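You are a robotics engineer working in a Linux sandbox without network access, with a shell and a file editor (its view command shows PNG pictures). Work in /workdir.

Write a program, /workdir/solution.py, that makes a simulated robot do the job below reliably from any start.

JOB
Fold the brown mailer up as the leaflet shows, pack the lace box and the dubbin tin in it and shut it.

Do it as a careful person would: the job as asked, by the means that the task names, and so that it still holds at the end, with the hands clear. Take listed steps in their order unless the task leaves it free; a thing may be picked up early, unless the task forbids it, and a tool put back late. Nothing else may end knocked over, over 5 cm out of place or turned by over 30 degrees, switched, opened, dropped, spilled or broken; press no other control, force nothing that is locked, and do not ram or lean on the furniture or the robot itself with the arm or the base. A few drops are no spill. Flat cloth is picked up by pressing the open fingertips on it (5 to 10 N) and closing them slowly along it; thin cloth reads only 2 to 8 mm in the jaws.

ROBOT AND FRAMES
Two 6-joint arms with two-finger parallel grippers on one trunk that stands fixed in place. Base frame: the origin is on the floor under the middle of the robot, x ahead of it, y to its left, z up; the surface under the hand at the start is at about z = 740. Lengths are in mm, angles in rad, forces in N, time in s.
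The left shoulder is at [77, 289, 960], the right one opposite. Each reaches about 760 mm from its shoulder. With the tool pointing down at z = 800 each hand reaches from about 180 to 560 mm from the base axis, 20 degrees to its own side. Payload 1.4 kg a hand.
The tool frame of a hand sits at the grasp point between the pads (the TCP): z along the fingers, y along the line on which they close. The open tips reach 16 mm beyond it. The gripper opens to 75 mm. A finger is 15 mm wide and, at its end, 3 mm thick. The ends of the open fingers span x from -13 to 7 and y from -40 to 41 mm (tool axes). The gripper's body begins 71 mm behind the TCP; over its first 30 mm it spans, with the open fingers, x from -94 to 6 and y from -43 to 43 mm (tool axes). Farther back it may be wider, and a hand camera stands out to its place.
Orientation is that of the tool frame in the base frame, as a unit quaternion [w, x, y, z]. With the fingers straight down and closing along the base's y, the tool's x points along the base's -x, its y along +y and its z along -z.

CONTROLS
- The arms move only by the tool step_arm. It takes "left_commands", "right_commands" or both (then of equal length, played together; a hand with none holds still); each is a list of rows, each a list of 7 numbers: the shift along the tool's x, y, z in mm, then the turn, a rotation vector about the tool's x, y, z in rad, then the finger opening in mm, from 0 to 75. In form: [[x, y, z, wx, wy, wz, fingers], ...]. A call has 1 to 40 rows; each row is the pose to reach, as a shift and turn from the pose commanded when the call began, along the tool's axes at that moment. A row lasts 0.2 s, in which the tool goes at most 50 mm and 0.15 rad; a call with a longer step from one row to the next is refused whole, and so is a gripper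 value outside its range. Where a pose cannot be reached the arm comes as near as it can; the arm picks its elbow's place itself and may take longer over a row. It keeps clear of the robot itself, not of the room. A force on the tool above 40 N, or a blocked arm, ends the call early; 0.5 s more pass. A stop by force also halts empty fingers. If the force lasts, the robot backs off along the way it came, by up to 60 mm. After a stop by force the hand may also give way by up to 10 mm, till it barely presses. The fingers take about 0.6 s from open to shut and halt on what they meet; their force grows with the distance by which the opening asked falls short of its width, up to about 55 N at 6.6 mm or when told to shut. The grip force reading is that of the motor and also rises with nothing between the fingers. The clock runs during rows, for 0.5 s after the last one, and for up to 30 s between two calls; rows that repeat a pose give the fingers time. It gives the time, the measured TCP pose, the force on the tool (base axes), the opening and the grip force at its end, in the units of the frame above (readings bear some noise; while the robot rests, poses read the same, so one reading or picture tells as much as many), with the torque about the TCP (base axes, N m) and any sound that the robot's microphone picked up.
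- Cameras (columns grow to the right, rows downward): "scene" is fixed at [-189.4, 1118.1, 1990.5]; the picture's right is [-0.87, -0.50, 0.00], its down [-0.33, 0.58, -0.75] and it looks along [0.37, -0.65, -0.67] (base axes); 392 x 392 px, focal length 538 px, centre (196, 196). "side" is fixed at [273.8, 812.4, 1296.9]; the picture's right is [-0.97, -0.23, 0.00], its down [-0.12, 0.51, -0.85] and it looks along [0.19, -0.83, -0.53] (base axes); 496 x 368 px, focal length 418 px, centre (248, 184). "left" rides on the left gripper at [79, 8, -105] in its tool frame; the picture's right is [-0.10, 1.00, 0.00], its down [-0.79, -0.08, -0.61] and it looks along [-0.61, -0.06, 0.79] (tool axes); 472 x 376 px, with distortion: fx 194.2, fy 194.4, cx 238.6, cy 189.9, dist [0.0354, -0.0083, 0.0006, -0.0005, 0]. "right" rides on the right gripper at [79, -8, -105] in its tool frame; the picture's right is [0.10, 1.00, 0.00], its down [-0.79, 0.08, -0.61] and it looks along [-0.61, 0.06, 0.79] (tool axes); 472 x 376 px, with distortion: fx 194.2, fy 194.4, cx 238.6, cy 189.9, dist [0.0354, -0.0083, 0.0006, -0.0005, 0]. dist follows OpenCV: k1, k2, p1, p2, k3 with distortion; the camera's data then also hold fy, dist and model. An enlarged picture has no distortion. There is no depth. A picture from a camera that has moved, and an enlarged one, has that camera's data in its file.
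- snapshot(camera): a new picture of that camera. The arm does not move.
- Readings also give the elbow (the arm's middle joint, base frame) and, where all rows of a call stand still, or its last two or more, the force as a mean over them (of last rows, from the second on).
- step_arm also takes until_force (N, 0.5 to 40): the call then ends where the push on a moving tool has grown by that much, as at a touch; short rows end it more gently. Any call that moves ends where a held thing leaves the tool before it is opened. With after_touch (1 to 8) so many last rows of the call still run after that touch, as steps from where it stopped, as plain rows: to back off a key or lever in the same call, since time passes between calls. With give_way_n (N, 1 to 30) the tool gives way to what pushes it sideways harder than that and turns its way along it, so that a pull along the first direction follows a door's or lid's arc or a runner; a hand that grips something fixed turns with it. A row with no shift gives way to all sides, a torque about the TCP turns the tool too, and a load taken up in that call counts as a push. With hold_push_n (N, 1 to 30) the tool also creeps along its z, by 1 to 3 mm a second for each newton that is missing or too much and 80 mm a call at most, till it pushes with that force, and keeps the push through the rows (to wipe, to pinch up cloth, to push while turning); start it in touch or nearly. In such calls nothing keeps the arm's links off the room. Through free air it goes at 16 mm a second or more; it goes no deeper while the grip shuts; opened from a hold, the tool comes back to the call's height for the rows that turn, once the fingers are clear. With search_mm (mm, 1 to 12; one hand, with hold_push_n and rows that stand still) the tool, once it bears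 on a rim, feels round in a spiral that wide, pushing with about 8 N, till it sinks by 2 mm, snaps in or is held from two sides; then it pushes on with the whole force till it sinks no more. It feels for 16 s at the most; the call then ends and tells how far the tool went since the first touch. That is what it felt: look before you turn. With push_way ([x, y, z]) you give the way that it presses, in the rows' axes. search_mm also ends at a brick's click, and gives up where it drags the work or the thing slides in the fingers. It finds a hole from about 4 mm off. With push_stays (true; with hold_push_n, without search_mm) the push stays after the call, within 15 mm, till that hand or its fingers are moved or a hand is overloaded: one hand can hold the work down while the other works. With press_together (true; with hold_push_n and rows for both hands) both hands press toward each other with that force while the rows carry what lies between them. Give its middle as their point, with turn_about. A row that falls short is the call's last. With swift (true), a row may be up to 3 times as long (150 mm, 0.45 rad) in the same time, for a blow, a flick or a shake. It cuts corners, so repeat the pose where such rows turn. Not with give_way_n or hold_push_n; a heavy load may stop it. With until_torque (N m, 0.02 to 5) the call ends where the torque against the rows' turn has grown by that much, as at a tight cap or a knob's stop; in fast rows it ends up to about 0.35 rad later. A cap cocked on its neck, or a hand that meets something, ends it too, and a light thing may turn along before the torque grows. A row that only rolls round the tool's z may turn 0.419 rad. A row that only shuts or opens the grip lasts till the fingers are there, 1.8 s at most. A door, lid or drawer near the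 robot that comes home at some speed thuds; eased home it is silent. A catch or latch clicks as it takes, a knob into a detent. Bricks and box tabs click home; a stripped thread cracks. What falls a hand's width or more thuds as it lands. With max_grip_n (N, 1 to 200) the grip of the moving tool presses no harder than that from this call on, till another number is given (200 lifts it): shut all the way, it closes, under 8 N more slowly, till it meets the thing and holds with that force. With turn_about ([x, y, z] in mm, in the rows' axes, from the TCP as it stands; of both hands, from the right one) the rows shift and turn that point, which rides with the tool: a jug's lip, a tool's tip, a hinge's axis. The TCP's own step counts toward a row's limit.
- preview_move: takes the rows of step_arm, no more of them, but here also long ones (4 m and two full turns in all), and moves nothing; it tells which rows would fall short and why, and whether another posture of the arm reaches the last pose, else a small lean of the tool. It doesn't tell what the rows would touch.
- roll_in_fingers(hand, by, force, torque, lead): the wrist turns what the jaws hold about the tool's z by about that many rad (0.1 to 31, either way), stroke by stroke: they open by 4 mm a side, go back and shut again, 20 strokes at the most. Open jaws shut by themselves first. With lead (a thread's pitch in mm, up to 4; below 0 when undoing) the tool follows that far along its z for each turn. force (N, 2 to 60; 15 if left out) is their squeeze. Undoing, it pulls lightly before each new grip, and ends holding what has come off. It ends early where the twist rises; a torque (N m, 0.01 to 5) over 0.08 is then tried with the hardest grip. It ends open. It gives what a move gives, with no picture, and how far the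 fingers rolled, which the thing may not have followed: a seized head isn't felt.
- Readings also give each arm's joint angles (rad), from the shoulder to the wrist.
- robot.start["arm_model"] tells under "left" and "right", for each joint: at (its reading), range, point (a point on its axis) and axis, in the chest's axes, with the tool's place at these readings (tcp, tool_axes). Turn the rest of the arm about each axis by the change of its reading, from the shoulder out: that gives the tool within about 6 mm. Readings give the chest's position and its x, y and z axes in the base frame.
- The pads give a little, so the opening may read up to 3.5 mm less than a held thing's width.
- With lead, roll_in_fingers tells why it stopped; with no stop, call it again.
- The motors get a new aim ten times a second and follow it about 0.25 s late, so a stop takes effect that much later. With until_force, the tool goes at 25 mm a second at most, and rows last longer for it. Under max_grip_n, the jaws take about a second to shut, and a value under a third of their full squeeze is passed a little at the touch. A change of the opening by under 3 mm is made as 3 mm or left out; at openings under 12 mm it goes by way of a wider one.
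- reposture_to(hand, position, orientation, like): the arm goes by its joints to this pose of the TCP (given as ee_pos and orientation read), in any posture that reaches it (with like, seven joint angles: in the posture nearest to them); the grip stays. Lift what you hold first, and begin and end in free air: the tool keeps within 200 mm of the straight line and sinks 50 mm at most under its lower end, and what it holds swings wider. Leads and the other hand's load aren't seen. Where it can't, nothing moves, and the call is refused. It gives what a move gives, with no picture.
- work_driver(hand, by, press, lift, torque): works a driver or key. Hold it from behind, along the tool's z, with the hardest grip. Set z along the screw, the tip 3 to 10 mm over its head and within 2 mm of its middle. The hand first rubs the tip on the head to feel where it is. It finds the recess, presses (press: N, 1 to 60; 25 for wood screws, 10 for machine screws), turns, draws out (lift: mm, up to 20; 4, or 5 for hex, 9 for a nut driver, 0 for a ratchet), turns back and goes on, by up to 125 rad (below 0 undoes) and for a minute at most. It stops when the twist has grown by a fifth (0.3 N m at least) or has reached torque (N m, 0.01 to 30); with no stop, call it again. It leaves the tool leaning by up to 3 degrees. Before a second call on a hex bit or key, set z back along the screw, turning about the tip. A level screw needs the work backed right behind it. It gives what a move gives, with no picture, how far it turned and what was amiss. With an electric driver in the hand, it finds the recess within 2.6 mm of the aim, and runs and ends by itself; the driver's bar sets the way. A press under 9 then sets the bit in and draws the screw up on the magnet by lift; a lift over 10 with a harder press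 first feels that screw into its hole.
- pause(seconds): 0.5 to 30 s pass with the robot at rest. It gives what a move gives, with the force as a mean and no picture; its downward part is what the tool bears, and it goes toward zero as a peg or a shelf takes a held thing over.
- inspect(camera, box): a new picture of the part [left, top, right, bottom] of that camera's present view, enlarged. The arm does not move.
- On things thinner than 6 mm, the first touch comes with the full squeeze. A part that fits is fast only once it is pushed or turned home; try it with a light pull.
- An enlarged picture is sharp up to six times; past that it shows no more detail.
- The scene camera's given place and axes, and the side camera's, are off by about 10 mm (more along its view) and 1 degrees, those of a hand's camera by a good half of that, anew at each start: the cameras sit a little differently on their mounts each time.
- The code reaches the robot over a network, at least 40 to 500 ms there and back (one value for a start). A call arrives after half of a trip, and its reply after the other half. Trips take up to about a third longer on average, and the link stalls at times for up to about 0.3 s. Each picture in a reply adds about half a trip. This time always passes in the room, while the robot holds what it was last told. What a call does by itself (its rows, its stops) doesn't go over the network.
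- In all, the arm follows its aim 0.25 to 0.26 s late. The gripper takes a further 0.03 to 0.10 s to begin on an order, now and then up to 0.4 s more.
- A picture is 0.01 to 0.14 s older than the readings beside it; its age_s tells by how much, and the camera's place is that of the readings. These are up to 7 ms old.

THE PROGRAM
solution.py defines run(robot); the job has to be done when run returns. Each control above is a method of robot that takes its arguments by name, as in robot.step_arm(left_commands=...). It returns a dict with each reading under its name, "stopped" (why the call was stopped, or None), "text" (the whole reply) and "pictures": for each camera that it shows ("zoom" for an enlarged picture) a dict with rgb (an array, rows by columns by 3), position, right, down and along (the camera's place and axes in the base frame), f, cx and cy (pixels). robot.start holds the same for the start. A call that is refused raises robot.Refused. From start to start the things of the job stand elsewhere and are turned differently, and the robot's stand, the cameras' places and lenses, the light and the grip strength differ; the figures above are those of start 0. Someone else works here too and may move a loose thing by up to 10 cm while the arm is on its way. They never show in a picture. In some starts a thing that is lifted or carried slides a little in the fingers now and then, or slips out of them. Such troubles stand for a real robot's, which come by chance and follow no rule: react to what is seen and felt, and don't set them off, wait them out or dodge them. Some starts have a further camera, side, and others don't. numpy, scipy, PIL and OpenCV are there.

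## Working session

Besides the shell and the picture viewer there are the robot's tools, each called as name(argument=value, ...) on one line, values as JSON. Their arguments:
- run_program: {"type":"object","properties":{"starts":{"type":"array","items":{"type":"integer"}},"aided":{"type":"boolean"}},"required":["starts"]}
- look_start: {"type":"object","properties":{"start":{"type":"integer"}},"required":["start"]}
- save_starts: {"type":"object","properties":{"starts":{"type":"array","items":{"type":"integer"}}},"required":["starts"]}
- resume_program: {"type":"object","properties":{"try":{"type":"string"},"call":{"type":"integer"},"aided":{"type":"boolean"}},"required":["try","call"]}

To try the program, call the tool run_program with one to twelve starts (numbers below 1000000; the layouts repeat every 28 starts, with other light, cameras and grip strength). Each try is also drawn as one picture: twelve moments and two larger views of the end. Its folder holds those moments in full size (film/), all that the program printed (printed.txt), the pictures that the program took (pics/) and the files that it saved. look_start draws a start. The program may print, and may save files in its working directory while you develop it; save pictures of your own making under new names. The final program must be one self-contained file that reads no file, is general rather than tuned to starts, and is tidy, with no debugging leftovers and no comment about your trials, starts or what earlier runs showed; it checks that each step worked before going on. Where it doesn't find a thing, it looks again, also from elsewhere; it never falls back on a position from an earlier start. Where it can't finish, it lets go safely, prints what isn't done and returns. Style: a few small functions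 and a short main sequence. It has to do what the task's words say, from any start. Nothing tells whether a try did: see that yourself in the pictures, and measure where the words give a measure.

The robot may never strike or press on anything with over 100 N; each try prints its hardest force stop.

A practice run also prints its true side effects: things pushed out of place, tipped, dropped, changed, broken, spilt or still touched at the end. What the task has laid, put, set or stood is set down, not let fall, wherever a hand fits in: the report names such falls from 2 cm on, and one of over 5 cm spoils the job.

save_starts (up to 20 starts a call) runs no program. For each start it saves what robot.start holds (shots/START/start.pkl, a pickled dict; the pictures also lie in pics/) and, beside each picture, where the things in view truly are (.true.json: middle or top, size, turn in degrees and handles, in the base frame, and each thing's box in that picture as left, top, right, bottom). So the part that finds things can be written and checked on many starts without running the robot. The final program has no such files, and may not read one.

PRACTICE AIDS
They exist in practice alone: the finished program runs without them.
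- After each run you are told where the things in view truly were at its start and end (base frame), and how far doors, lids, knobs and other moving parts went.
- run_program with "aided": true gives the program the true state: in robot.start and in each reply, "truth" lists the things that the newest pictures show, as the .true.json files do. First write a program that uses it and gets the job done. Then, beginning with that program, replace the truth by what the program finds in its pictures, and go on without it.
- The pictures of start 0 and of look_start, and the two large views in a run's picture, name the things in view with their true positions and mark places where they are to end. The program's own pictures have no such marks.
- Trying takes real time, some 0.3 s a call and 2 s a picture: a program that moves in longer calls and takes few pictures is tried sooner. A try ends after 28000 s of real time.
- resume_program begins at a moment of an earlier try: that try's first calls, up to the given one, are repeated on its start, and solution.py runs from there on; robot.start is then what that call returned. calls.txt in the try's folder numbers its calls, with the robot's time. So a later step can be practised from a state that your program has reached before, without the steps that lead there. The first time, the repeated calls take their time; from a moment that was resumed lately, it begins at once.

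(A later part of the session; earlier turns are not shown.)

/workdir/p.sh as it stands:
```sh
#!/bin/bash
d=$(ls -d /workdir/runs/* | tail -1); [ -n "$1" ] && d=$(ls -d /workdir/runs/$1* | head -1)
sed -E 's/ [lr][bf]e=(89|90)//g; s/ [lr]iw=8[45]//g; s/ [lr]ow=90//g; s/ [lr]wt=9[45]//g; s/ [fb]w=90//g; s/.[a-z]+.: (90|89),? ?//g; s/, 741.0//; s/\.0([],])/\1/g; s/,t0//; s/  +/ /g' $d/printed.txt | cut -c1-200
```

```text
pick [ 279.2 -240.8] (array([ 283.5, -232.8]), 56) lac[291.0, -228.0, 748.0],-125.0,t0 inM[-337.5  -26.6    5. ] dub[401.0, 434.0, 749.0],137.0,t0 inM[305.7 164.7   6. ] #40 M[415.0, 87.0, 741.0],64.0,t0 
lead lag[0. 0. 0.] #41 [339.8  28.8  25.7] F [-1.1 -0.3 -0.9] g75 M[415.0, 87.0, 741.0],64.0,t0 
lead lag[0. 0. 0.] #42 [339.7  28.8   0.5] F [-0.7 -0.3 -0. ] g75 M[415.0, 87.0, 741.0],64.0,t0 
   blank 0.74 [404.  88.] 64.0
lay [ -34.  -125.8] -64 far 656.0 near 152.0 #55 M[415.0, 87.0, 741.0],64.0,t0 
   blank 0.72 [368. -48.] 59.99999999999999
lay [4.7 9.1] -59 far 656.0 near 152.0 #60 M[375.0, -45.0, 741.0],59.0,t0 
   blank 0.81 [376. -56.] 20.0
lay [-4.2 16.1] -19 far 656.0 near 152.0 #65 M[384.0, -50.0, 742.0],19.0,t0 
   blank 0.80 [376. -56.] 20.0
lay [-3.8 15.8] -19 far 656.0 near 152.0 #70 M[384.0, -49.0, 742.0],19.0,t0 
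   blank 0.79 [376. -56.] 20.0
lay [-3.5 15.7] -19 far 656.0 near 152.0 #75 M[384.0, -49.0, 741.0],19.0,t0 
   blank 0.80 [376. -56.] 20.0
lay [-4.5 15.8] -19 far 656.0 near 152.0 #80 M[384.0, -49.0, 741.0],19.0,t0 
   blank 0.80 [376. -56.] 20.0
lay [-3.9 16.7] -19 far 656.0 near 152.0 #85 M[384.0, -49.0, 742.0],19.0,t0 
   blank 0.79 [376. -56.] 20.0
lay [-2.8 12.5] -19 far 656.0 near 152.0 #90 M[384.0, -49.0, 742.0],19.0,t0 
   blank 0.79 [376. -56.] 20.0
lay [-3.  11.8] -19 far 656.0 near 152.0 #95 M[384.0, -49.0, 742.0],19.0,t0 
   blank 0.80 [376. -52.] 20.0
lay [-4.2 15.3] -19 far 656.0 near 152.0 #100 M[384.0, -49.0, 741.0],19.0,t0 
   blank 0.79 [376. -56.] 20.0
lay [-3.4 15.1] -19 far 656.0 near 152.0 #105 M[384.0, -49.0, 742.0],19.0,t0 
   blank 0.79 [376. -56.] 20.0
lay [-3.5 15.7] -19 far 656.0 near 152.0 #110 M[384.0, -49.0, 742.0],19.0,t0 
   blank 0.80 [376. -52.] 20.0
lay [-2.4 11.7] -19 far 656.0 near 152.0 #115 M[384.0, -49.0, 742.0],19.0,t0 
   blank 0.80 [376. -52.] 20.0
lay [-2.3 10.5] -19 far 656.0 near 152.0 #120 M[384.0, -49.0, 742.0],19.0,t0 
   blank 0.79 [376. -52.] 20.0
lay [-1.6 10.1] -19 far 656.0 near 152.0 #125 M[383.0, -48.0, 742.0],19.0,t0 
   blank 0.80 [376. -52.] 20.0
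lay [-3.  13.8] -19 far 656.0 near 152.0 #130 M[383.0, -48.0, 742.0],19.0,t0 
   blank 0.80 [376. -52.] 20.0
Traceback (most recent call last):
  File "solution.py", line 1415, in run
  File "solution.py", line 1462, in main
  File "solution.py", line 1291, in make_room
  File "solution.py", line 835, in lay_out
<run_path>.Failed: the flat mailer would not slide into place

start 5: the program ran to its end; ended at 1128 s after 579 calls; force stops 0; side effects: none; picture: runs/064_start5/film.png
truly, at the start (base frame, mm): brown mailer middle [285.0, 86.0, 741.0], turned -89.0 degrees; lace box middle [510.0, -162.0, 748.0], turned -46.0 degrees; brown mailer inside top [289.0, 86.0, 743.0], turned -89.0 degrees; dubbin tin middle [516.0, 395.0, 749.0], turned 150.0 degrees; brown mailer right outer wall middle [288.0, -44.0, 741.0], turned to -0.0 degrees (shut 90.0, open 0.0); brown mailer right wall top middle [289.0, -79.0, 741.0], turned to 0.0 degrees (shut 90.0, open 0.0); brown mailer right inner wall middle [290.0, -114.0, 741.0], turned to 0.0 degrees (shut 90.0, open 0.0); brown mailer right front ear middle [199.0, -38.0, 741.0], turned to -0.0 degrees (shut 90.0, open 0.0); brown mailer right back ear middle [377.0, -33.0, 741.0], turned to 0.0 degrees (shut 90.0, open 0.0); brown mailer front wall middle [194.0, 83.0, 741.0], turned to 0.0 degrees (shut 90.0, open 0.0); brown mailer back wall middle [375.0, 88.0, 741.0], turned to -0.0 degrees (shut 90.0, open 0.0); brown mailer right lid wing middle [468.0, -20.0, 741.0], turned to 0.0 degrees (shut 90.0, open 0.0); brown mailer lid middle [464.0, 90.0, 741.0], turned to -0.0 degrees (shut 90.0, open 0.0); brown mailer left outer wall middle [281.0, 215.0, 741.0], turned to -0.0 degrees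 (shut 90.0, open 0.0); brown mailer left front ear middle [192.0, 204.0, 741.0], turned to -0.0 degrees (shut 90.0, open 0.0); brown mailer left back ear middle [371.0, 209.0, 741.0], turned to 0.0 degrees (shut 90.0, open 0.0)
truly, at the end (base frame, mm): brown mailer middle [398.0, -7.0, 741.0], turned -89.0 degrees; lace box middle [402.0, -30.0, 751.0], turned 90.0 degrees; brown mailer inside top [402.0, -7.0, 743.0], turned -89.0 degrees; dubbin tin middle [399.0, 45.0, 752.0], turned 61.0 degrees; brown mailer right wall top middle [399.0, -102.0, 805.0], turned to 89.8 degrees (shut 90.0, open 0.0); brown mailer left wall top middle [396.0, 88.0, 805.0], turned to 89.9 degrees (shut 90.0, open 0.0); brown mailer right outer wall middle [399.0, -106.0, 773.0], turned to 89.6 degrees (shut 90.0, open 0.0); brown mailer right front ear middle [366.0, -103.0, 772.0], turned to 89.5 degrees (shut 90.0, open 0.0); brown mailer left outer wall middle [396.0, 91.0, 773.0], turned to 89.6 degrees (shut 90.0, open 0.0); brown mailer left front ear middle [363.0, 88.0, 772.0], turned to 89.5 degrees (shut 90.0, open 0.0); brown mailer right inner wall middle [399.0, -98.0, 774.0], turned to 89.6 degrees (shut 90.0, open 0.0); brown mailer right lid wing middle [400.0, -93.0, 779.0], turned to 92.8 degrees (shut 90.0, open 0.0); brown mailer left inner wall middle [396.0, 84.0, 774.0], turned to 89.4 degrees (shut 90.0, open 0.0); brown mailer left lid wing middle [397.0, 79.0, 779.0], turned to 92.6 degrees (shut 90.0, open 0.0); brown mailer right back ear middle [431.0, -102.0, 771.0], turned to 89.5 degrees (shut 90.0, open 0.0); brown mailer left back ear middle [429.0, 88.0, 771.0], turned to 89.5 degrees (shut 90.0, open 0.0)
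truly, parts that move: brown mailer right outer wall turns from 90 (shut) to 0 (open) degrees: -0 at the start, -0 to 90.4 on the way, 89.6 at the end; brown mailer right wall top turns from 90 (shut) to 0 (open) degrees: 0 at the start, -0.6 to 90 on the way, 89.8 at the end; brown mailer right inner wall turns from 90 (shut) to 0 (open) degrees: 0 at the start, -0.9 to 104.6 on the way, 89.6 at the end; brown mailer right front ear turns from 90 (shut) to 0 (open) degrees: -0 at the start, -73.8 to 152.1 on the way, 89.5 at the end; brown mailer right back ear turns from 90 (shut) to 0 (open) degrees: 0 at the start, -28 to 146.2 on the way, 89.5 at the end; brown mailer front wall turns from 90 (shut) to 0 (open) degrees: 0 at the start, 0 to 159.7 on the way, 89.3 at the end; brown mailer back wall turns from 90 (shut) to 0 (open) degrees: -0 at the start, -0.1 to 147.1 on the way, 91 at the end; brown mailer right lid wing turns from 90 (shut) to 0 (open) degrees: 0 at the start, 0 to 159.9 on the way, 92.8 at the end
, 741.0],-89.0,t0 bw=91 fw=90 l=28 lbe=90 lfe=90 liw=89 llw=93 low=90 lwt=90 rlw=93 rwt=90 tf=54
lead lag[0. 0. 0.] #558 [-33.6  -9.8 151.1] F [ 1.1 -1.7 -0.9] g75 M[398.0, -7.0, 741.0],-89.0,t0 bw=91 fw=90 l=36 lbe=90 lfe=90 liw=89 llw=93 low=90 lwt=90 rlw=93 rwt=90 tf=65
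lead lag[0. 0. 0.] #559 [-33.6 -24.6 120.9] F [ 1.5 -1.1 -1.9] g75 M[398.0, -7.0, 741.0],-89.0,t0 bw=91 fw=90 l=49 lbe=90 lfe=90 liw=89 llw=93 low=90 lwt=90 rlw=93 rwt=90 tf=71
lead lag[7.9 5.2 1.3] #562 [-30.5 -26.5 110.1] F [-3.5  2.9 -2. ] g69 M[398.0, -7.0, 741.0],-89.0,t0 bw=91 fw=90 l=51 lbe=90 lfe=90 liw=89 llw=93 low=90 lwt=90 rlw=93 rwt=90 tf=79
lead lag[10.1  7.5  4.3] #565 [-32.7 -24.2 109.1] F [-1.8  2.2 -1.3] g56 M[398.0, -7.0, 741.0],-89.0,t0 bw=91 fw=90 l=50 lbe=90 lfe=90 liw=89 llw=93 low=90 lwt=90 rlw=93 rwt=90 tf=94
lead lag[10.1  7.5  4.3] #566 [-32.  -23.  105.4] F [-1.5  1.7 -2.7] g43 M[398.0, -7.0, 741.0],-89.0,t0 bw=91 fw=90 l=54 lbe=90 lfe=90 liw=89 llw=93 low=90 lwt=90 rlw=93 rwt=90 tf=105
lead lag[10.1  7.5  4.3] #567 [-32.3 -28.4  93.2] F [ 0.6  2.8 -1.9] g43 M[398.0, -7.0, 741.0],-89.0,t0 bw=91 fw=90 l=62 lbe=90 lfe=90 liw=89 llw=93 low=90 lwt=90 rlw=93 rwt=90 tf=106
lead lag[10.3  7.9  6.4] #569 [-30.9 -30.8  81.7] F [-2.5  4.3 -1.6] g43 M[398.0, -7.0, 741.0],-89.0,t0 bw=90 fw=90 l=70 lbe=90 lfe=90 liw=89 llw=93 low=90 lwt=90 rlw=93 rwt=90 tf=106
turned #570 [-34.7 -16.1  96.5] F [-0.6  0.  -0. ] g43 M[398.0, -7.0, 741.0],-89.0,t0 bw=90 fw=90 l=67 lbe=90 lfe=90 liw=89 llw=93 low=90 lwt=90 rlw=93 rwt=90 tf=103
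press 80 0 #572 [-33.4 -16.1  86.3] F [ 1.1 -1.6 -2.5] g70 M[398.0, -7.0, 741.0],-89.0,t0 bw=91 fw=89 l=74 lbe=90 lfe=90 liw=89 llw=93 low=90 lwt=90 rlw=93 rwt=90 tf=101
press 90 3 #573 [-19.6 -24.2  65.3] F [ 1.4 -0.3 -1.5] g70 M[398.0, -7.0, 741.0],-89.0,t0 fw=89 l=88 lbe=90 lfe=90 liw=89 llw=93 low=90 lwt=90 rfe=90 rlw=93 rwt=90 tf=91
press 90 12 #574 [-18.  -26.5  61.4] F [  1.    0.4 -11.4] g70 M[398.0, -7.0, 741.0],-89.0,t0 fw=89 l=91 lbe=90 lfe=90 liw=89 llw=93 low=90 lwt=90 rfe=90 rlw=93 rwt=90 tf=88
off #575 [-17.7 -60.5 145.3] F [-0.4  0.4  0.4] g70 M[398.0, -7.0, 741.0],-89.0,t0 bw=91 fw=89 l=91 lbe=90 lfe=90 liw=89 llw=93 low=90 lwt=90 rlw=93 rwt=90 tf=88
  seen #579 [378.8  -7.9] -89.3 s=0.7 {'l': 123} | true M[398.0, -7.0, 741.0],-89.0,t0 lbe=90 lfe=90 liw=89 llw=93 low=90 lwt=90 rbe=90 rfe=90 riw=90 rlw=93 row=90 rwt=90
END 579 1127 lac[402.0, -30.0, 751.0],90.0,t0 inM[23.1  3.6  8. ] dub[399.0, 45.0, 752.0],61.0,t0 inM[-52.    1.9   9. ]

start 27: the program ran to its end; ended at 371 s after 211 calls; force stops 1, the hardest at 40 N; side effects: mailer lid is still touched; picture: runs/064_start27/film.png
truly, at the start (base frame, mm): brown mailer middle [283.0, 152.0, 741.0], turned -101.0 degrees; lace box middle [264.0, -181.0, 748.0], turned -121.0 degrees; brown mailer inside top [287.0, 151.0, 743.0], turned -101.0 degrees; dubbin tin middle [347.0, 457.0, 749.0], turned 129.0 degrees; brown mailer right wall top middle [252.0, -10.0, 741.0], turned to 0.0 degrees (shut 90.0, open 0.0); brown mailer right outer wall middle [259.0, 24.0, 741.0], turned to -0.0 degrees (shut 90.0, open 0.0); brown mailer right inner wall middle [245.0, -44.0, 741.0], turned to 0.0 degrees (shut 90.0, open 0.0); brown mailer right back ear middle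 [348.0, 16.0, 741.0], turned to 0.0 degrees (shut 90.0, open 0.0); brown mailer right front ear middle [173.0, 50.0, 741.0], turned to -0.0 degrees (shut 90.0, open 0.0); brown mailer right lid wing middle [439.0, 9.0, 741.0], turned to 0.0 degrees (shut 90.0, open 0.0); brown mailer back wall middle [372.0, 135.0, 741.0], turned to -0.0 degrees (shut 90.0, open 0.0); brown mailer front wall middle [195.0, 169.0, 741.0], turned to 0.0 degrees (shut 90.0, open 0.0); brown mailer left outer wall middle [308.0, 280.0, 741.0], turned to -0.0 degrees (shut 90.0, open 0.0); brown mailer left wall top middle [315.0, 314.0, 741.0], turned to 0.0 degrees (shut 90.0, open 0.0); brown mailer left front ear middle [219.0, 288.0, 741.0], turned to -0.0 degrees (shut 90.0, open 0.0); brown mailer left inner wall middle [321.0, 347.0, 741.0], turned to 0.0 degrees (shut 90.0, open 0.0)
truly, at the end (base frame, mm): brown mailer middle [345.0, 33.0, 742.0], turned -180.0 degrees; lace box middle [385.0, -445.0, 748.0], turned -180.0 degrees; brown mailer inside top [345.0, 29.0, 743.0], turned -180.0 degrees; dubbin tin middle [347.0, 457.0, 749.0], turned 129.0 degrees; brown mailer back wall middle [346.0, -58.0, 741.0], turned to -0.0 degrees (shut 90.0, open 0.0); brown mailer lid middle [346.0, -147.0, 741.0], turned to 0.0 degrees (shut 90.0, open 0.0); brown mailer tuck flap middle [347.0, -232.0, 742.0], turned to 1.3 degrees (shut 90.0, open 0.0); brown mailer right back ear middle [225.0, -57.0, 742.0], turned to 0.4 degrees (shut 90.0, open 0.0); brown mailer right lid wing middle [236.0, -148.0, 742.0], turned to 0.2 degrees (shut 90.0, open 0.0); brown mailer left back ear middle [467.0, -55.0, 742.0], turned to 0.7 degrees (shut 90.0, open 0.0); brown mailer left lid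 wing middle [457.0, -146.0, 742.0], turned to 0.3 degrees (shut 90.0, open 0.0); brown mailer right outer wall middle [215.0, 32.0, 742.0], turned to 0.0 degrees (shut 90.0, open 0.0); brown mailer left outer wall middle [475.0, 34.0, 742.0], turned to 0.1 degrees (shut 90.0, open 0.0); brown mailer right wall top middle [180.0, 32.0, 742.0], turned to -0.0 degrees (shut 90.0, open 0.0); brown mailer left wall top middle [510.0, 34.0, 742.0], turned to -0.0 degrees (shut 90.0, open 0.0); brown mailer front wall middle [344.0, 122.0, 748.0], turned to 11.8 degrees (shut 90.0, open 0.0)
truly, parts that move: brown mailer right wall top turns from 90 (shut) to 0 (open) degrees: 0 at the start, 0 to 0 on the way, -0 at the end; brown mailer right outer wall turns from 90 (shut) to 0 (open) degrees: -0 at the start, -0 to 0.1 on the way, 0 at the end; brown mailer right inner wall turns from 90 (shut) to 0 (open) degrees: 0 at the start, 0 to 0 on the way, 0 at the end; brown mailer right back ear turns from 90 (shut) to 0 (open) degrees: 0 at the start, 0 to 0.4 on the way, 0.4 at the end; brown mailer right front ear turns from 90 (shut) to 0 (open) degrees: -0 at the start, -0 to 0.1 on the way, 0.1 at the end; brown mailer right lid wing turns from 90 (shut) to 0 (open) degrees: 0 at the start, 0 to 0.2 on the way, 0.2 at the end; brown mailer back wall turns from 90 (shut) to 0 (open) degrees: -0 at the start, -0.1 to -0 on the way, -0 at the end; brown mailer front wall turns from 90 (shut) to 0 (open) degrees: 0 at the start, 0 to 31.8 on the way, 11.8 at the end
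0,t0 
   blank 0.79 [260.  48.] -104.0
lay [21.7 -9.9] -74 far 596.0 near 96.0 #71 M[274.0, 53.0, 742.0],-105.0,t0 
   blank 0.79 [304.  24.] -160.0
lay [42.3 19.6] -22 far 596.0 near 96.0 #76 M[316.0, 25.0, 742.0],-158.0,t0 
   blank 0.82 [332.  36.] -160.0
lay [14.7  5.7] -22 far 596.0 near 96.0 #81 M[344.0, 39.0, 742.0],-158.0,t0 
   blank 0.80 [320.  32.] -180.0
lay [27.4  9.6] -0 far 596.0 near 96.0 #86 M[336.0, 35.0, 742.0],-180.0,t0 
   blank 0.82 [336.  36.] -180.0
lay [12.3  4.6] 0 far 596.0 near 96.0 #91 M[349.0, 41.0, 742.0],-180.0,t0 
   bearings 8 8 [333.2  36.1] 179.69073231061614 [0.5 0.6 0.4 0.3 0.4 0.5 1.  0.7 0.5 1.  0.4 1.2 1.3 0.9 1.  1. ]
== raise_front_and_back 126 236 cpu 16
   arc 18 [119.2 -33.   13.9] [-13.3   2.9   1.5]
   arc 36 [110.8 -31.2  30.9] [-10.3  -0.1  -1.8]
   arc 54 [ 69.4 -19.8  43.7] [ 0.7 -0.4  0.5]
  seen #150 [333.7  37.5] 180.0 s=30.4 {'f': 13} | true M[349.0, 41.0, 741.0],-180.0,t0 fw=12
   arc 18 [243.3   7.   18. ] [0.3 0.1 0.8]
  seen #172 [326.5  24.6] 179.9 s=3.6 {'t': -2} | true M[345.0, 32.0, 742.0],-179.0,t0 fw=12
   arc 18 [267.3  -6.4  24. ] [-0.1  1.4 -0.1]
  seen #179 [325.6  23.9] 180.0 s=3.8 {'t': 1} | true M[345.0, 32.0, 742.0],-179.0,t0 fw=12
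   arc 18 [289.2  -2.8  12.5] [-14.    1.    0.4]
   arc 36 [287.1  -1.5  27.3] [-12.9   0.1   0.6]
   arc 54 [283.3  -0.9  39.6] [-9.8 -0.4  0.4]
  seen #188 [324.7  23.8] -179.9 s=3.7 {'t': 1} | true M[344.0, 32.0, 742.0],-179.0,t0 fw=12
   arc 18 [267.8  -3.7  21.4] [-0.5  0.   1. ]
  seen #195 [325.6  23.6] 179.9 s=3.8 {'t': 1} | true M[344.0, 32.0, 742.0],-179.0,t0 fw=12
   arc 18 [289.5  -2.4  13.2] [-13.3   0.9   1.4]
   arc 36 [287.1  -2.5  26.6] [-12.5   0.8   0.5]
   arc 54 [283.7  -1.6  39.3] [-11.   -0.3  -0.3]
STOP 202 stopped in row 3 (left hand): the force on the tool passed its limit at 40 N (the readings are from after the stop); the commanded pose is now the measured one
  seen #204 [323.5  24.1] -179.9 s=3.9 {'t': 0} | true M[344.0, 31.0, 742.0],-179.0,t0 fw=12 lbe=1
   arc 18 [267.6  -3.5  22.5] [-0.8 -0.9  0.2]
  seen #211 [325.5  24.5] 179.5 s=3.8 {'t': 2} | true M[345.0, 33.0, 742.0],-180.0,t0 fw=12 lbe=1 tf=1
Traceback (most recent call last):
  File "solution.py", line 1415, in run
  File "solution.py", line 1462, in main
  File "solution.py", line 1297, in raise_front_and_back
  File "solution.py", line 912, in crease_ends
  File "solution.py", line 875, in raise_flap
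<run_path>.Failed: the tuck flap would not come off the table

start 2: the program ran to its end; ended at 1058 s after 550 calls; force stops 0; side effects: none; picture: runs/064_start2/film.png
truly, at the start (base frame, mm): brown mailer middle [452.0, 69.0, 741.0], turned -95.0 degrees; lace box middle [356.0, -232.0, 748.0], turned -14.0 degrees; brown mailer inside top [456.0, 69.0, 743.0], turned -95.0 degrees; dubbin tin middle [345.0, 272.0, 749.0], turned -42.0 degrees; brown mailer right front ear middle [353.0, -44.0, 741.0], turned to -0.0 degrees (shut 90.0, open 0.0); brown mailer left front ear middle [374.0, 198.0, 741.0], turned to -0.0 degrees (shut 90.0, open 0.0); brown mailer right wall top middle [438.0, -95.0, 741.0], turned to 0.0 degrees (shut 90.0, open 0.0); brown mailer right outer wall middle [441.0, -60.0, 741.0], turned to -0.0 degrees (shut 90.0, open 0.0); brown mailer right inner wall middle [435.0, -129.0, 741.0], turned to 0.0 degrees (shut 90.0, open 0.0); brown mailer left outer wall middle [464.0, 199.0, 741.0], turned to -0.0 degrees (shut 90.0, open 0.0); brown mailer left wall top middle [467.0, 233.0, 741.0], turned to 0.0 degrees (shut 90.0, open 0.0); brown mailer front wall middle [363.0, 77.0, 741.0], turned to 0.0 degrees (shut 90.0, open 0.0); brown mailer left inner wall middle [469.0, 268.0, 741.0], turned to 0.0 degrees (shut 90.0, open 0.0); brown mailer right back ear middle [531.0, -59.0, 741.0], turned to 0.0 degrees (shut 90.0, open 0.0); brown mailer left back ear middle [552.0, 182.0, 741.0], turned to 0.0 degrees (shut 90.0, open 0.0); brown mailer back wall middle [543.0, 61.0, 741.0], turned to -0.0 degrees (shut 90.0, open 0.0)
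truly, at the end (base frame, mm): brown mailer middle [388.0, 9.0, 741.0], turned -91.0 degrees; lace box middle [392.0, -13.0, 751.0], turned 88.0 degrees; brown mailer inside top [392.0, 9.0, 743.0], turned -91.0 degrees; dubbin tin middle [390.0, 62.0, 752.0], turned -163.0 degrees; brown mailer left wall top middle [390.0, 104.0, 804.0], turned to 94.2 degrees (shut 90.0, open 0.0); brown mailer right wall top middle [386.0, -87.0, 804.0], turned to 94.4 degrees (shut 90.0, open 0.0); brown mailer left outer wall middle [390.0, 107.0, 773.0], turned to 89.6 degrees (shut 90.0, open 0.0); brown mailer left front ear middle [357.0, 104.0, 772.0], turned to 89.5 degrees (shut 90.0, open 0.0); brown mailer right outer wall middle [386.0, -90.0, 773.0], turned to 89.6 degrees (shut 90.0, open 0.0); brown mailer right front ear middle [353.0, -86.0, 772.0], turned to 89.5 degrees (shut 90.0, open 0.0); brown mailer left inner wall middle [390.0, 100.0, 773.0], turned to 85.2 degrees (shut 90.0, open 0.0); brown mailer left lid wing middle [390.0, 94.0, 779.0], turned to 92.9 degrees (shut 90.0, open 0.0); brown mailer right inner wall middle [386.0, -83.0, 773.0], turned to 84.9 degrees (shut 90.0, open 0.0); brown mailer right lid wing middle [387.0, -77.0, 779.0], turned to 93.4 degrees (shut 90.0, open 0.0); brown mailer left back ear middle [422.0, 103.0, 771.0], turned to 89.5 degrees (shut 90.0, open 0.0); brown mailer right back ear middle [418.0, -87.0, 771.0], turned to 89.5 degrees (shut 90.0, open 0.0)
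truly, parts that move: brown mailer right front ear turns from 90 (shut) to 0 (open) degrees: -0 at the start, -73.6 to 152.7 on the way, 89.5 at the end; brown mailer left front ear turns from 90 (shut) to 0 (open) degrees: -0 at the start, -73.6 to 152.9 on the way, 89.5 at the end; brown mailer right wall top turns from 90 (shut) to 0 (open) degrees: 0 at the start, -1.1 to 98 on the way, 94.4 at the end; brown mailer right outer wall turns from 90 (shut) to 0 (open) degrees: -0 at the start, -0 to 90.4 on the way, 89.6 at the end; brown mailer right inner wall turns from 90 (shut) to 0 (open) degrees: 0 at the start, -0.4 to 106.1 on the way, 84.9 at the end; brown mailer left outer wall turns from 90 (shut) to 0 (open) degrees: -0 at the start, -0 to 90.4 on the way, 89.6 at the end; brown mailer left wall top turns from 90 (shut) to 0 (open) degrees: 0 at the start, -0.5 to 98.7 on the way, 94.2 at the end; brown mailer front wall turns from 90 (shut) to 0 (open) degrees: 0 at the start, 0 to 159.6 on the way, 89.2 at the end
6 -0.5] g0 M[388.0, 9.0, 741.0],-91.0,t0 bw=91 fw=90 l=26 lbe=90 lfe=90 liw=85 llw=93 low=90 lwt=94 rlw=93 rwt=94 tf=57
lead lag[0. 0. 0.] #531 [-35.4  -8.4 153. ] F [ 2.3 -2.2 -1.2] g75 M[388.0, 9.0, 741.0],-91.0,t0 bw=91 fw=90 l=35 lbe=90 lfe=90 liw=85 llw=93 low=90 lwt=94 rlw=93 rwt=94 tf=68
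lead lag[0. 0. 0.] #532 [-35.8 -25.6 122.9] F [ 1.5 -0.9 -1. ] g75 M[388.0, 9.0, 741.0],-91.0,t0 bw=91 fw=90 l=48 lbe=90 lfe=90 liw=85 llw=93 low=90 lwt=94 rlw=93 rwt=94 tf=72
lead lag[ 2.4 -0.5 -2.1] #534 [-32.8 -25.3 111.4] F [-0.2  1.6 -1.6] g69 M[388.0, 9.0, 741.0],-91.0,t0 bw=91 fw=90 l=50 lbe=90 lfe=90 liw=85 llw=93 low=90 lwt=94 rlw=93 rwt=94 tf=81
lead lag[9.4 2.  0.4] #537 [-31.9 -25.6 108.7] F [-1.5  3.5 -1.8] g56 M[388.0, 9.0, 741.0],-91.0,t0 bw=91 fw=90 l=52 lbe=90 lfe=90 liw=85 llw=93 low=90 lwt=94 rlw=93 rwt=94 tf=93
lead lag[9.4 2.  0.4] #538 [-33.3 -23.5 104.4] F [ 1.3  1.  -3.5] g43 M[388.0, 9.0, 741.0],-91.0,t0 bw=91 fw=90 l=56 lbe=90 lfe=90 liw=85 llw=93 low=90 lwt=94 rlw=93 rwt=94 tf=106
lead lag[9.4 2.  0.4] #539 [-33.3 -27.5  92.8] F [ 2.2  2.7 -1.8] g43 M[388.0, 9.0, 741.0],-91.0,t0 bw=91 fw=90 l=63 lbe=90 lfe=90 liw=85 llw=93 low=90 lwt=94 rlw=93 rwt=94 tf=107
lead lag[9.4 2.  0.4] #540 [-32.2 -30.9  80.3] F [ 1.2  2.7 -2. ] g43 M[388.0, 9.0, 741.0],-91.0,t0 bw=90 fw=90 l=71 lbe=90 lfe=90 liw=85 llw=93 low=90 lwt=94 rlw=93 rwt=94 tf=108
turned #541 [-34.1 -15.8  97.5] F [-1.5  0.5 -0.4] g43 M[388.0, 9.0, 741.0],-91.0,t0 bw=90 fw=90 l=66 lbe=90 lfe=90 liw=85 llw=93 low=90 lwt=94 rlw=93 rwt=94 tf=104
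press 80 0 #543 [-34.5 -15.6  86.4] F [ 2.1 -1.5 -1.9] g70 M[388.0, 9.0, 741.0],-91.0,t0 bw=91 fw=89 l=75 lbe=90 lfe=90 liw=85 llw=93 low=90 lwt=94 rlw=93 rwt=94 tf=101
press 90 3 #544 [-19.  -24.1  67. ] F [ 0.4 -0.7 -2.6] g70 M[388.0, 9.0, 741.0],-91.0,t0 fw=89 l=88 lbe=90 lfe=90 liw=85 llw=93 low=90 lwt=94 rfe=90 rlw=93 rwt=94 tf=91
press 90 12 #545 [-16.  -27.7  61.9] F [ 1.5  0.9 -8.5] g70 M[388.0, 9.0, 741.0],-91.0,t0 fw=89 l=91 lbe=90 lfe=90 liw=85 llw=93 low=90 lwt=94 rfe=90 rlw=93 rwt=94 tf=88
off #546 [-19.1 -60.6 145.3] F [-0.6  0.6  0.9] g70 M[388.0, 9.0, 741.0],-91.0,t0 bw=91 fw=89 l=91 lbe=90 lfe=90 liw=85 llw=93 low=90 lwt=94 rlw=93 rwt=94 tf=88
  seen #550 [380.6  12.5] -91.2 s=0.7 {'l': 123} | true M[388.0, 9.0, 741.0],-91.0,t0 lbe=90 lfe=90 liw=85 llw=93 low=90 lwt=94 rbe=90 rfe=90 riw=85 rlw=93 row=90 rwt=94
END 550 1057 lac[392.0, -13.0, 751.0],88.0,t0 inM[21.9  4.4  8. ] dub[390.0, 62.0, 752.0],-163.0,t0 inM[-53.    1.1   9. ]

start 1: the program ran to its end; ended at 945 s after 547 calls; force stops 0; side effects: none; picture: runs/064_start1/film.png
truly, at the start (base frame, mm): brown mailer middle [370.0, 117.0, 741.0], turned -55.0 degrees; lace box middle [363.0, -327.0, 748.0], turned -73.0 degrees; brown mailer inside top [373.0, 120.0, 743.0], turned -55.0 degrees; dubbin tin middle [442.0, 393.0, 749.0], turned 23.0 degrees; brown mailer left back ear middle [372.0, 268.0, 741.0], turned to 0.0 degrees (shut 90.0, open 0.0); brown mailer left wall top middle [274.0, 252.0, 741.0], turned to 0.0 degrees (shut 90.0, open 0.0); brown mailer left outer wall middle [294.0, 223.0, 741.0], turned to -0.0 degrees (shut 90.0, open 0.0); brown mailer left inner wall middle [254.0, 280.0, 741.0], turned to 0.0 degrees (shut 90.0, open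 0.0); brown mailer right front ear middle [367.0, -33.0, 741.0], turned to -0.0 degrees (shut 90.0, open 0.0); brown mailer front wall middle [296.0, 65.0, 741.0], turned to 0.0 degrees (shut 90.0, open 0.0); brown mailer left lid wing middle [452.0, 312.0, 741.0], turned to 0.0 degrees (shut 90.0, open 0.0); brown mailer back wall middle [443.0, 170.0, 741.0], turned to -0.0 degrees (shut 90.0, open 0.0); brown mailer left front ear middle [227.0, 165.0, 741.0], turned to -0.0 degrees (shut 90.0, open 0.0); brown mailer right outer wall middle [445.0, 11.0, 741.0], turned to -0.0 degrees (shut 90.0, open 0.0); brown mailer lid middle [516.0, 221.0, 741.0], turned to -0.0 degrees (shut 90.0, open 0.0); brown mailer right wall top middle [465.0, -17.0, 741.0], turned to 0.0 degrees (shut 90.0, open 0.0)
truly, at the end (base frame, mm): brown mailer middle [374.0, 2.0, 741.0], turned -89.0 degrees; lace box middle [382.0, -20.0, 751.0], turned 91.0 degrees; brown mailer inside top [378.0, 2.0, 743.0], turned -89.0 degrees; dubbin tin middle [376.0, 53.0, 752.0], turned 144.0 degrees; brown mailer right wall top middle [376.0, -93.0, 804.0], turned to 94.4 degrees (shut 90.0, open 0.0); brown mailer left wall top middle [372.0, 97.0, 804.0], turned to 94.2 degrees (shut 90.0, open 0.0); brown mailer right outer wall middle [376.0, -97.0, 773.0], turned to 89.6 degrees (shut 90.0, open 0.0); brown mailer left outer wall middle [372.0, 100.0, 773.0], turned to 89.6 degrees (shut 90.0, open 0.0); brown mailer left front ear middle [339.0, 96.0, 772.0], turned to 89.5 degrees (shut 90.0, open 0.0); brown mailer right front ear middle [343.0, -94.0, 772.0], turned to 89.5 degrees (shut 90.0, open 0.0); brown mailer right inner wall middle [376.0, -90.0, 773.0], turned to 85.0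 degrees (shut 90.0, open 0.0); brown mailer right lid wing middle [377.0, -84.0, 779.0], turned to 93.0 degrees (shut 90.0, open 0.0); brown mailer left lid wing middle [373.0, 88.0, 779.0], turned to 91.0 degrees (shut 90.0, open 0.0); brown mailer left inner wall middle [372.0, 93.0, 773.0], turned to 85.2 degrees (shut 90.0, open 0.0); brown mailer right back ear middle [408.0, -93.0, 771.0], turned to 89.5 degrees (shut 90.0, open 0.0); brown mailer left back ear middle [404.0, 97.0, 771.0], turned to 89.5 degrees (shut 90.0, open 0.0)
truly, parts that move: brown mailer left back ear turns from 90 (shut) to 0 (open) degrees: 0 at the start, -54.1 to 148.1 on the way, 89.5 at the end; brown mailer left wall top turns from 90 (shut) to 0 (open) degrees: 0 at the start, -0.6 to 98.6 on the way, 94.2 at the end; brown mailer left outer wall turns from 90 (shut) to 0 (open) degrees: -0 at the start, -0 to 90.4 on the way, 89.6 at the end; brown mailer left inner wall turns from 90 (shut) to 0 (open) degrees: 0 at the start, -0.7 to 108.1 on the way, 85.2 at the end; brown mailer right front ear turns from 90 (shut) to 0 (open) degrees: -0 at the start, -71.1 to 152.6 on the way, 89.5 at the end; brown mailer front wall turns from 90 (shut) to 0 (open) degrees: 0 at the start, 0 to 158.8 on the way, 89.2 at the end; brown mailer left lid wing turns from 90 (shut) to 0 (open) degrees: 0 at the start, -0.9 to 161.9 on the way, 91 at the end; brown mailer back wall turns from 90 (shut) to 0 (open) degrees: -0 at the start, -0 to 153.7 on the way, 91.1 at the end
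.3] g0 M[374.0, 2.0, 741.0],-89.0,t0 bw=91 fw=90 l=25 lbe=90 lfe=90 liw=85 llw=91 low=90 lwt=94 rlw=93 rwt=94 tf=55
lead lag[0. 0. 0.] #527 [-34.6  -8.1 151.6] F [ 1.1 -1.8 -1. ] g75 M[374.0, 2.0, 741.0],-89.0,t0 bw=91 fw=90 l=35 lbe=90 lfe=90 liw=85 llw=91 low=90 lwt=94 rlw=93 rwt=94 tf=68
lead lag[0. 0. 0.] #528 [-35.3 -24.2 121.4] F [ 1.5 -1.2 -0.9] g75 M[374.0, 2.0, 741.0],-89.0,t0 bw=91 fw=90 l=49 lbe=90 lfe=90 liw=85 llw=91 low=90 lwt=94 rlw=93 rwt=94 tf=72
lead lag[7.5 3.8 0.5] #531 [-32.1 -26.4 110.1] F [-1.7  3.2 -1.2] g69 M[374.0, 2.0, 741.0],-89.0,t0 bw=91 fw=90 l=50 lbe=90 lfe=90 liw=85 llw=91 low=90 lwt=94 rlw=93 rwt=94 tf=81
lead lag[7.5 3.8 0.5] #532 [-34.  -25.  106.2] F [ 0.8  0.1 -1.9] g54 M[374.0, 2.0, 741.0],-89.0,t0 bw=91 fw=90 l=53 lbe=90 lfe=90 liw=85 llw=91 low=90 lwt=94 rlw=93 rwt=94 tf=94
lead lag[12.8  7.5  4.6] #535 [-30.4 -22.6 106.9] F [-3.   4.3 -2.1] g43 M[374.0, 2.0, 741.0],-89.0,t0 bw=90 fw=90 l=54 lbe=90 lfe=90 liw=85 llw=91 low=90 lwt=94 rlw=93 rwt=94 tf=106
lead lag[12.8  7.5  4.6] #536 [-33.9 -25.9  94. ] F [ 1.4  3.1 -2.2] g43 M[374.0, 2.0, 741.0],-89.0,t0 bw=90 fw=90 l=63 lbe=90 lfe=90 liw=85 llw=91 low=90 lwt=94 rlw=93 rwt=94 tf=110
lead lag[12.8  7.5  4.6] #537 [-32.  -29.1  80.7] F [-0.9  3.3 -2.8] g43 M[374.0, 2.0, 741.0],-89.0,t0 bw=90 fw=90 l=71 lbe=90 lfe=90 liw=85 llw=91 low=90 lwt=94 rlw=93 rwt=94 tf=110
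turned #538 [-34.4 -14.   97.5] F [-1.6  0.1 -1.4] g43 M[374.0, 2.0, 741.0],-89.0,t0 bw=90 fw=90 l=66 lbe=90 lfe=90 liw=85 llw=91 low=90 lwt=94 rlw=93 rwt=94 tf=103
press 80 0 #540 [-33.5 -13.9  85.8] F [ 1.8 -2.3 -2.3] g70 M[374.0, 2.0, 741.0],-89.0,t0 bw=91 fw=89 l=74 lbe=90 lfe=90 liw=85 llw=91 low=90 lwt=94 rlw=93 rwt=94 tf=101
press 90 3 #541 [-18.5 -23.3  65.9] F [ 1.6  0.5 -2.7] g70 M[374.0, 2.0, 741.0],-89.0,t0 fw=89 l=88 lbe=90 lfe=90 liw=85 llw=91 low=90 lwt=94 rfe=90 rlw=93 rwt=94 tf=91
press 90 12 #542 [-16.6 -25.4  61.7] F [  2.1  -1.2 -10.2] g70 M[374.0, 2.0, 741.0],-89.0,t0 fw=89 l=91 lbe=90 lfe=90 liw=85 llw=91 low=90 lwt=94 rfe=90 rlw=93 rwt=94 tf=88
off #543 [-18.9 -59.7 143.9] F [0.2 0.2 0.6] g70 M[374.0, 2.0, 741.0],-89.0,t0 bw=91 fw=89 l=91 lbe=90 lfe=90 liw=85 llw=91 low=90 lwt=94 rlw=93 rwt=94 tf=88
  seen #547 [381.5  -4.1] -90.1 s=0.6 {'l': 124} | true M[374.0, 2.0, 741.0],-89.0,t0 lbe=90 lfe=90 liw=85 llw=91 low=90 lwt=94 rbe=90 rfe=90 riw=85 rlw=93 row=90 rwt=94
END 547 945 lac[382.0, -20.0, 751.0],91.0,t0 inM[22.1  7.6  8. ] dub[376.0, 53.0, 752.0],144.0,t0 inM[-51.    2.9   9. ]
```

```bash
cd /workdir
./p.sh 064_start3 | head -90 | cut -c1-170
```

```text
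== make_room 0 0 cpu 1
 blank 0.78 [392. 244.] -164.0
 bearings 8 8 [394. 236.] -164.14599609407543 [0.4 0.5 0.4 0.7 0.4 0.7 0.6 0.6 0.5 0.5 0.2 0.9 0.8 0.9 0.3 0.9]
pick [ 399.9 -211.6] (array([ 402.9, -207.8]), 145) lac[410, -202, 748],-34 inM[113.9 427.4 5. ] dub[405, 451, 749],77,t0 inM[ -72.2 -198.6 6. ] #42 M[394, 240],-163,t0 
lead lag[0. 0. 0.] #43 [ 429.3 -113.3 26.5] F [ 0.6 0.7 -0.9] g75 M[394, 240],-163 
lead lag[0. 0. 0.] #44 [ 429.2 -112.5 2.1] F [-0.9 0.7 -0.7] g75 M[394, 240],-163 
 blank 0.85 [396. 236.] -164.0
lay [ -61.5 -196.8] -16 far 568.0 near 156.0 #57 M[394, 240],-163 
 blank 0.81 [332. 32.] -168.0
lay [1.2 5.7] -12 far 568.0 near 156.0 #62 M[334, 38],-168 
 blank 0.82 [324. 32.] -180.0
lay [7.3 7.7] 0 far 568.0 near 156.0 #67 M[328, 35, 742],-180 
 bearings 8 8 [326.3 32.3] 179.61262694370507 [0.4 0.4 0.4 0.8 0.5 0.5 0.6 0.5 0.6 1. 0.3 0.6 0.8 0.5 0.4 0.6]
== raise_front_and_back 102 209 cpu 11
 arc 18 [118.9 -31.2 13.6] [-13.6 1.5 2.1]
 arc 36 [112.4 -31.1 29.9] [-11.7 0.6 -0.4]
 arc 54 [ 64.1 -14.4 43.6] [ 0.7 -0.9 0.5]
 seen #126 [326.3 32.9] -180.0 s=32.5 {'f': 8} | true M[328, 36],-180 fw=10
 arc 18 [106. -27.2 19.5] [-2.2 0.7 4.4]
 arc 36 [ 99.6 -26.5 35. ] [-0.7 0.4 4.6]
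 arc 54 [ 92.7 -27. 46.1] [-2.7 0.9 3. ]
 seen #135 [326.3 33.2] 179.9 s=35.9 {'f': 25} | true M[328, 36],-180 fw=25
 arc 18 [297.4 -0.1 13.1] [-15. 1.6 1.8]
 arc 36 [289.9 0.9 27.5] [-12.2 0.2 -1.8]
 arc 54 [278.8 0.5 40.5] [-10.7 -0.3 -6.1]
 seen #158 [316.8 25.3] 179.4 s=5.8 {'t': 22} | true M[325, 30, 742],-179 fw=25 tf=22
pass 1 #172 [ 4. -2.2 182.4] F [-2.6 0.1 -3.4] g0 M[323, 35],-180 bw=96 fw=25 l=10 tf=22
under #174 [114.1 0.1 17.1] F [-0.1 -0.6 -0.9] g0 M[323, 35],-180 bw=47 fw=25 l=1 tf=22
overfold 7 #184 [14. -3.9 20.9] F [-15.3 -1.6 -19. ] g0 M[322, 37],-180 bw=153 fw=25 l=-62 lbe=-51 rbe=-51 tf=10
 # 191 right hand out of reach, approached as far as the arm can: row 1 (row 1: the arm would meet the robot's body; short by 13.0 mm and 0.0 rad)
 # 192 right hand out of reach, approached as far as the arm can: row 1 (row 1: the arm would meet the robot's body; short by 3.0 mm and 0.0 rad)
 # 193 right hand out of reach, approached as far as the arm can: row 1 (row 1: the arm would meet the robot's body; short by 4.0 mm and 0.0 rad)
 # 194 right hand out of reach, approached as far as the arm can: row 1 (row 1: the arm would meet the robot's body; short by 4.0 mm and 0.0 rad)
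 # 195 right hand out of reach, approached as far as the arm can: row 1 (row 1: the arm would meet the robot's body; short by 4.0 mm and 0.0 rad)
 # 196 right hand out of reach, approached as far as the arm can: row 1 (row 1: the arm would meet the robot's body; short by 4.0 mm and 0.0 rad)
 # 197 right hand out of reach, approached as far as the arm can: row 1 (row 1: the arm would meet the robot's body; short by 4.0 mm and 0.0 rad)
 # 198 right hand out of reach, approached as far as the arm can: row 1 (row 1: the arm would meet the robot's body; short by 3.0 mm and 0.0 rad)
 # 199 right hand out of reach, approached as far as the arm can: row 1 (row 1: the arm would meet the robot's body; short by 5.0 mm and 0.017 rad)
 # 200 right hand out of reach, approached as far as the arm can: row 1 (row 1: the arm would meet the robot's body; short by 4.0 mm and 0.017 rad)
 # 201 right hand out of reach, approached as far as the arm can: row 1 (row 1: the arm would meet the robot's body; short by 4.0 mm and 0.017 rad)
held #201 [26.7 -9.5 24.6] F [ 0. -0.8 -0. ] g0 M[322, 37],-180 bw=85 fw=25 l=-34 lbe=-26 rbe=-26 tf=17
overfold 4 #210 [ 18.5 -24.7 15.9] F [-0.8 -0.7 -0.2] g0 M[328, -53, 745],-177,t3 bw=82 fw=25 l=-34 lbe=-20 rbe=-20
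 # 213 right hand out of reach, approached as far as the arm can: row 1 (row 1: the arm would meet the robot's body; short by 22.0 mm and 0.017 rad)
 seen #215 [325.1 -4.7] 166.4 s=7.5 {'b': 87, 'l': -11, 'f': 104} | true M[328, -54],-177 bw=81 fw=25 l=-34 lbe=-20 rbe=-20
pinched #219 [-60.6 -35.7 38.2] F [-0.2 -0.6 0.2] g0 M[328, -54],-177 bw=81 fw=25 l=-34 lbe=-20 rbe=-20
 seen #225 [358.5 -3.2] -96.7 s=30.4 {'b': 92, 'l': -9, 'f': 104} | true M[333, -64, 745],179,t2 bw=74 fw=25 l=-33 lbe=-20 rbe=-20 tf=17
== turn_ears_in 225 434 cpu 14
-1 ear half #236 [131.1 -41. 15.9] F [-0. 0.6 -0.3] g0 M[333, -63],179 bw=75 fw=25 l=-34 lbe=-20 rbe=-20
-1 ear #237 [ 56.9 -39.4 18.5] F [-0.4 0.3 -0.6] g0 M[333, -63],179 bw=75 fw=25 l=-34 lbe=-20 rbe=-20
-1 ear off #238 [179.6 -9.5 120.6] F [0.3 0.3 0.3] g0 M[333, -63],179 bw=75 fw=25 l=-34 lbe=-20 rbe=-20
1 ear half #240 [129.3 40.9 14.1] F [-0.2 -1. 0.9] g0 M[333, -63],179 bw=75 fw=25 l=-34 lbe=-20 rbe=-20
1 ear #241 [59.7 38.3 17.8] F [-1.4 0.7 -1.2] g0 M[333, -63],179 bw=75 fw=24 l=-34 lbe=-20 rbe=-20
1 ear off #242 [180.2 8.9 115.6] F [ 0.7 -0.2 0.8] g0 M[333, -63],179 bw=75 fw=24 l=-34 lbe=-20 rbe=-20
Traceback (most recent call last):
 File "solution.py", line 1415, in run
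 File "solution.py", line 1462, in main
 File "solution.py", line 1312, in turn_ears_in
 File "solution.py", line 984, in fold_ears
 File "solution.py", line 224, in move
 File "solution.py", line 165, in aim
<run_path>.Failed: the right hand cannot reach [ 225. -184. 804.] [ 0.1 -0.5 3.1 -0. 0.8 -1. ]
```

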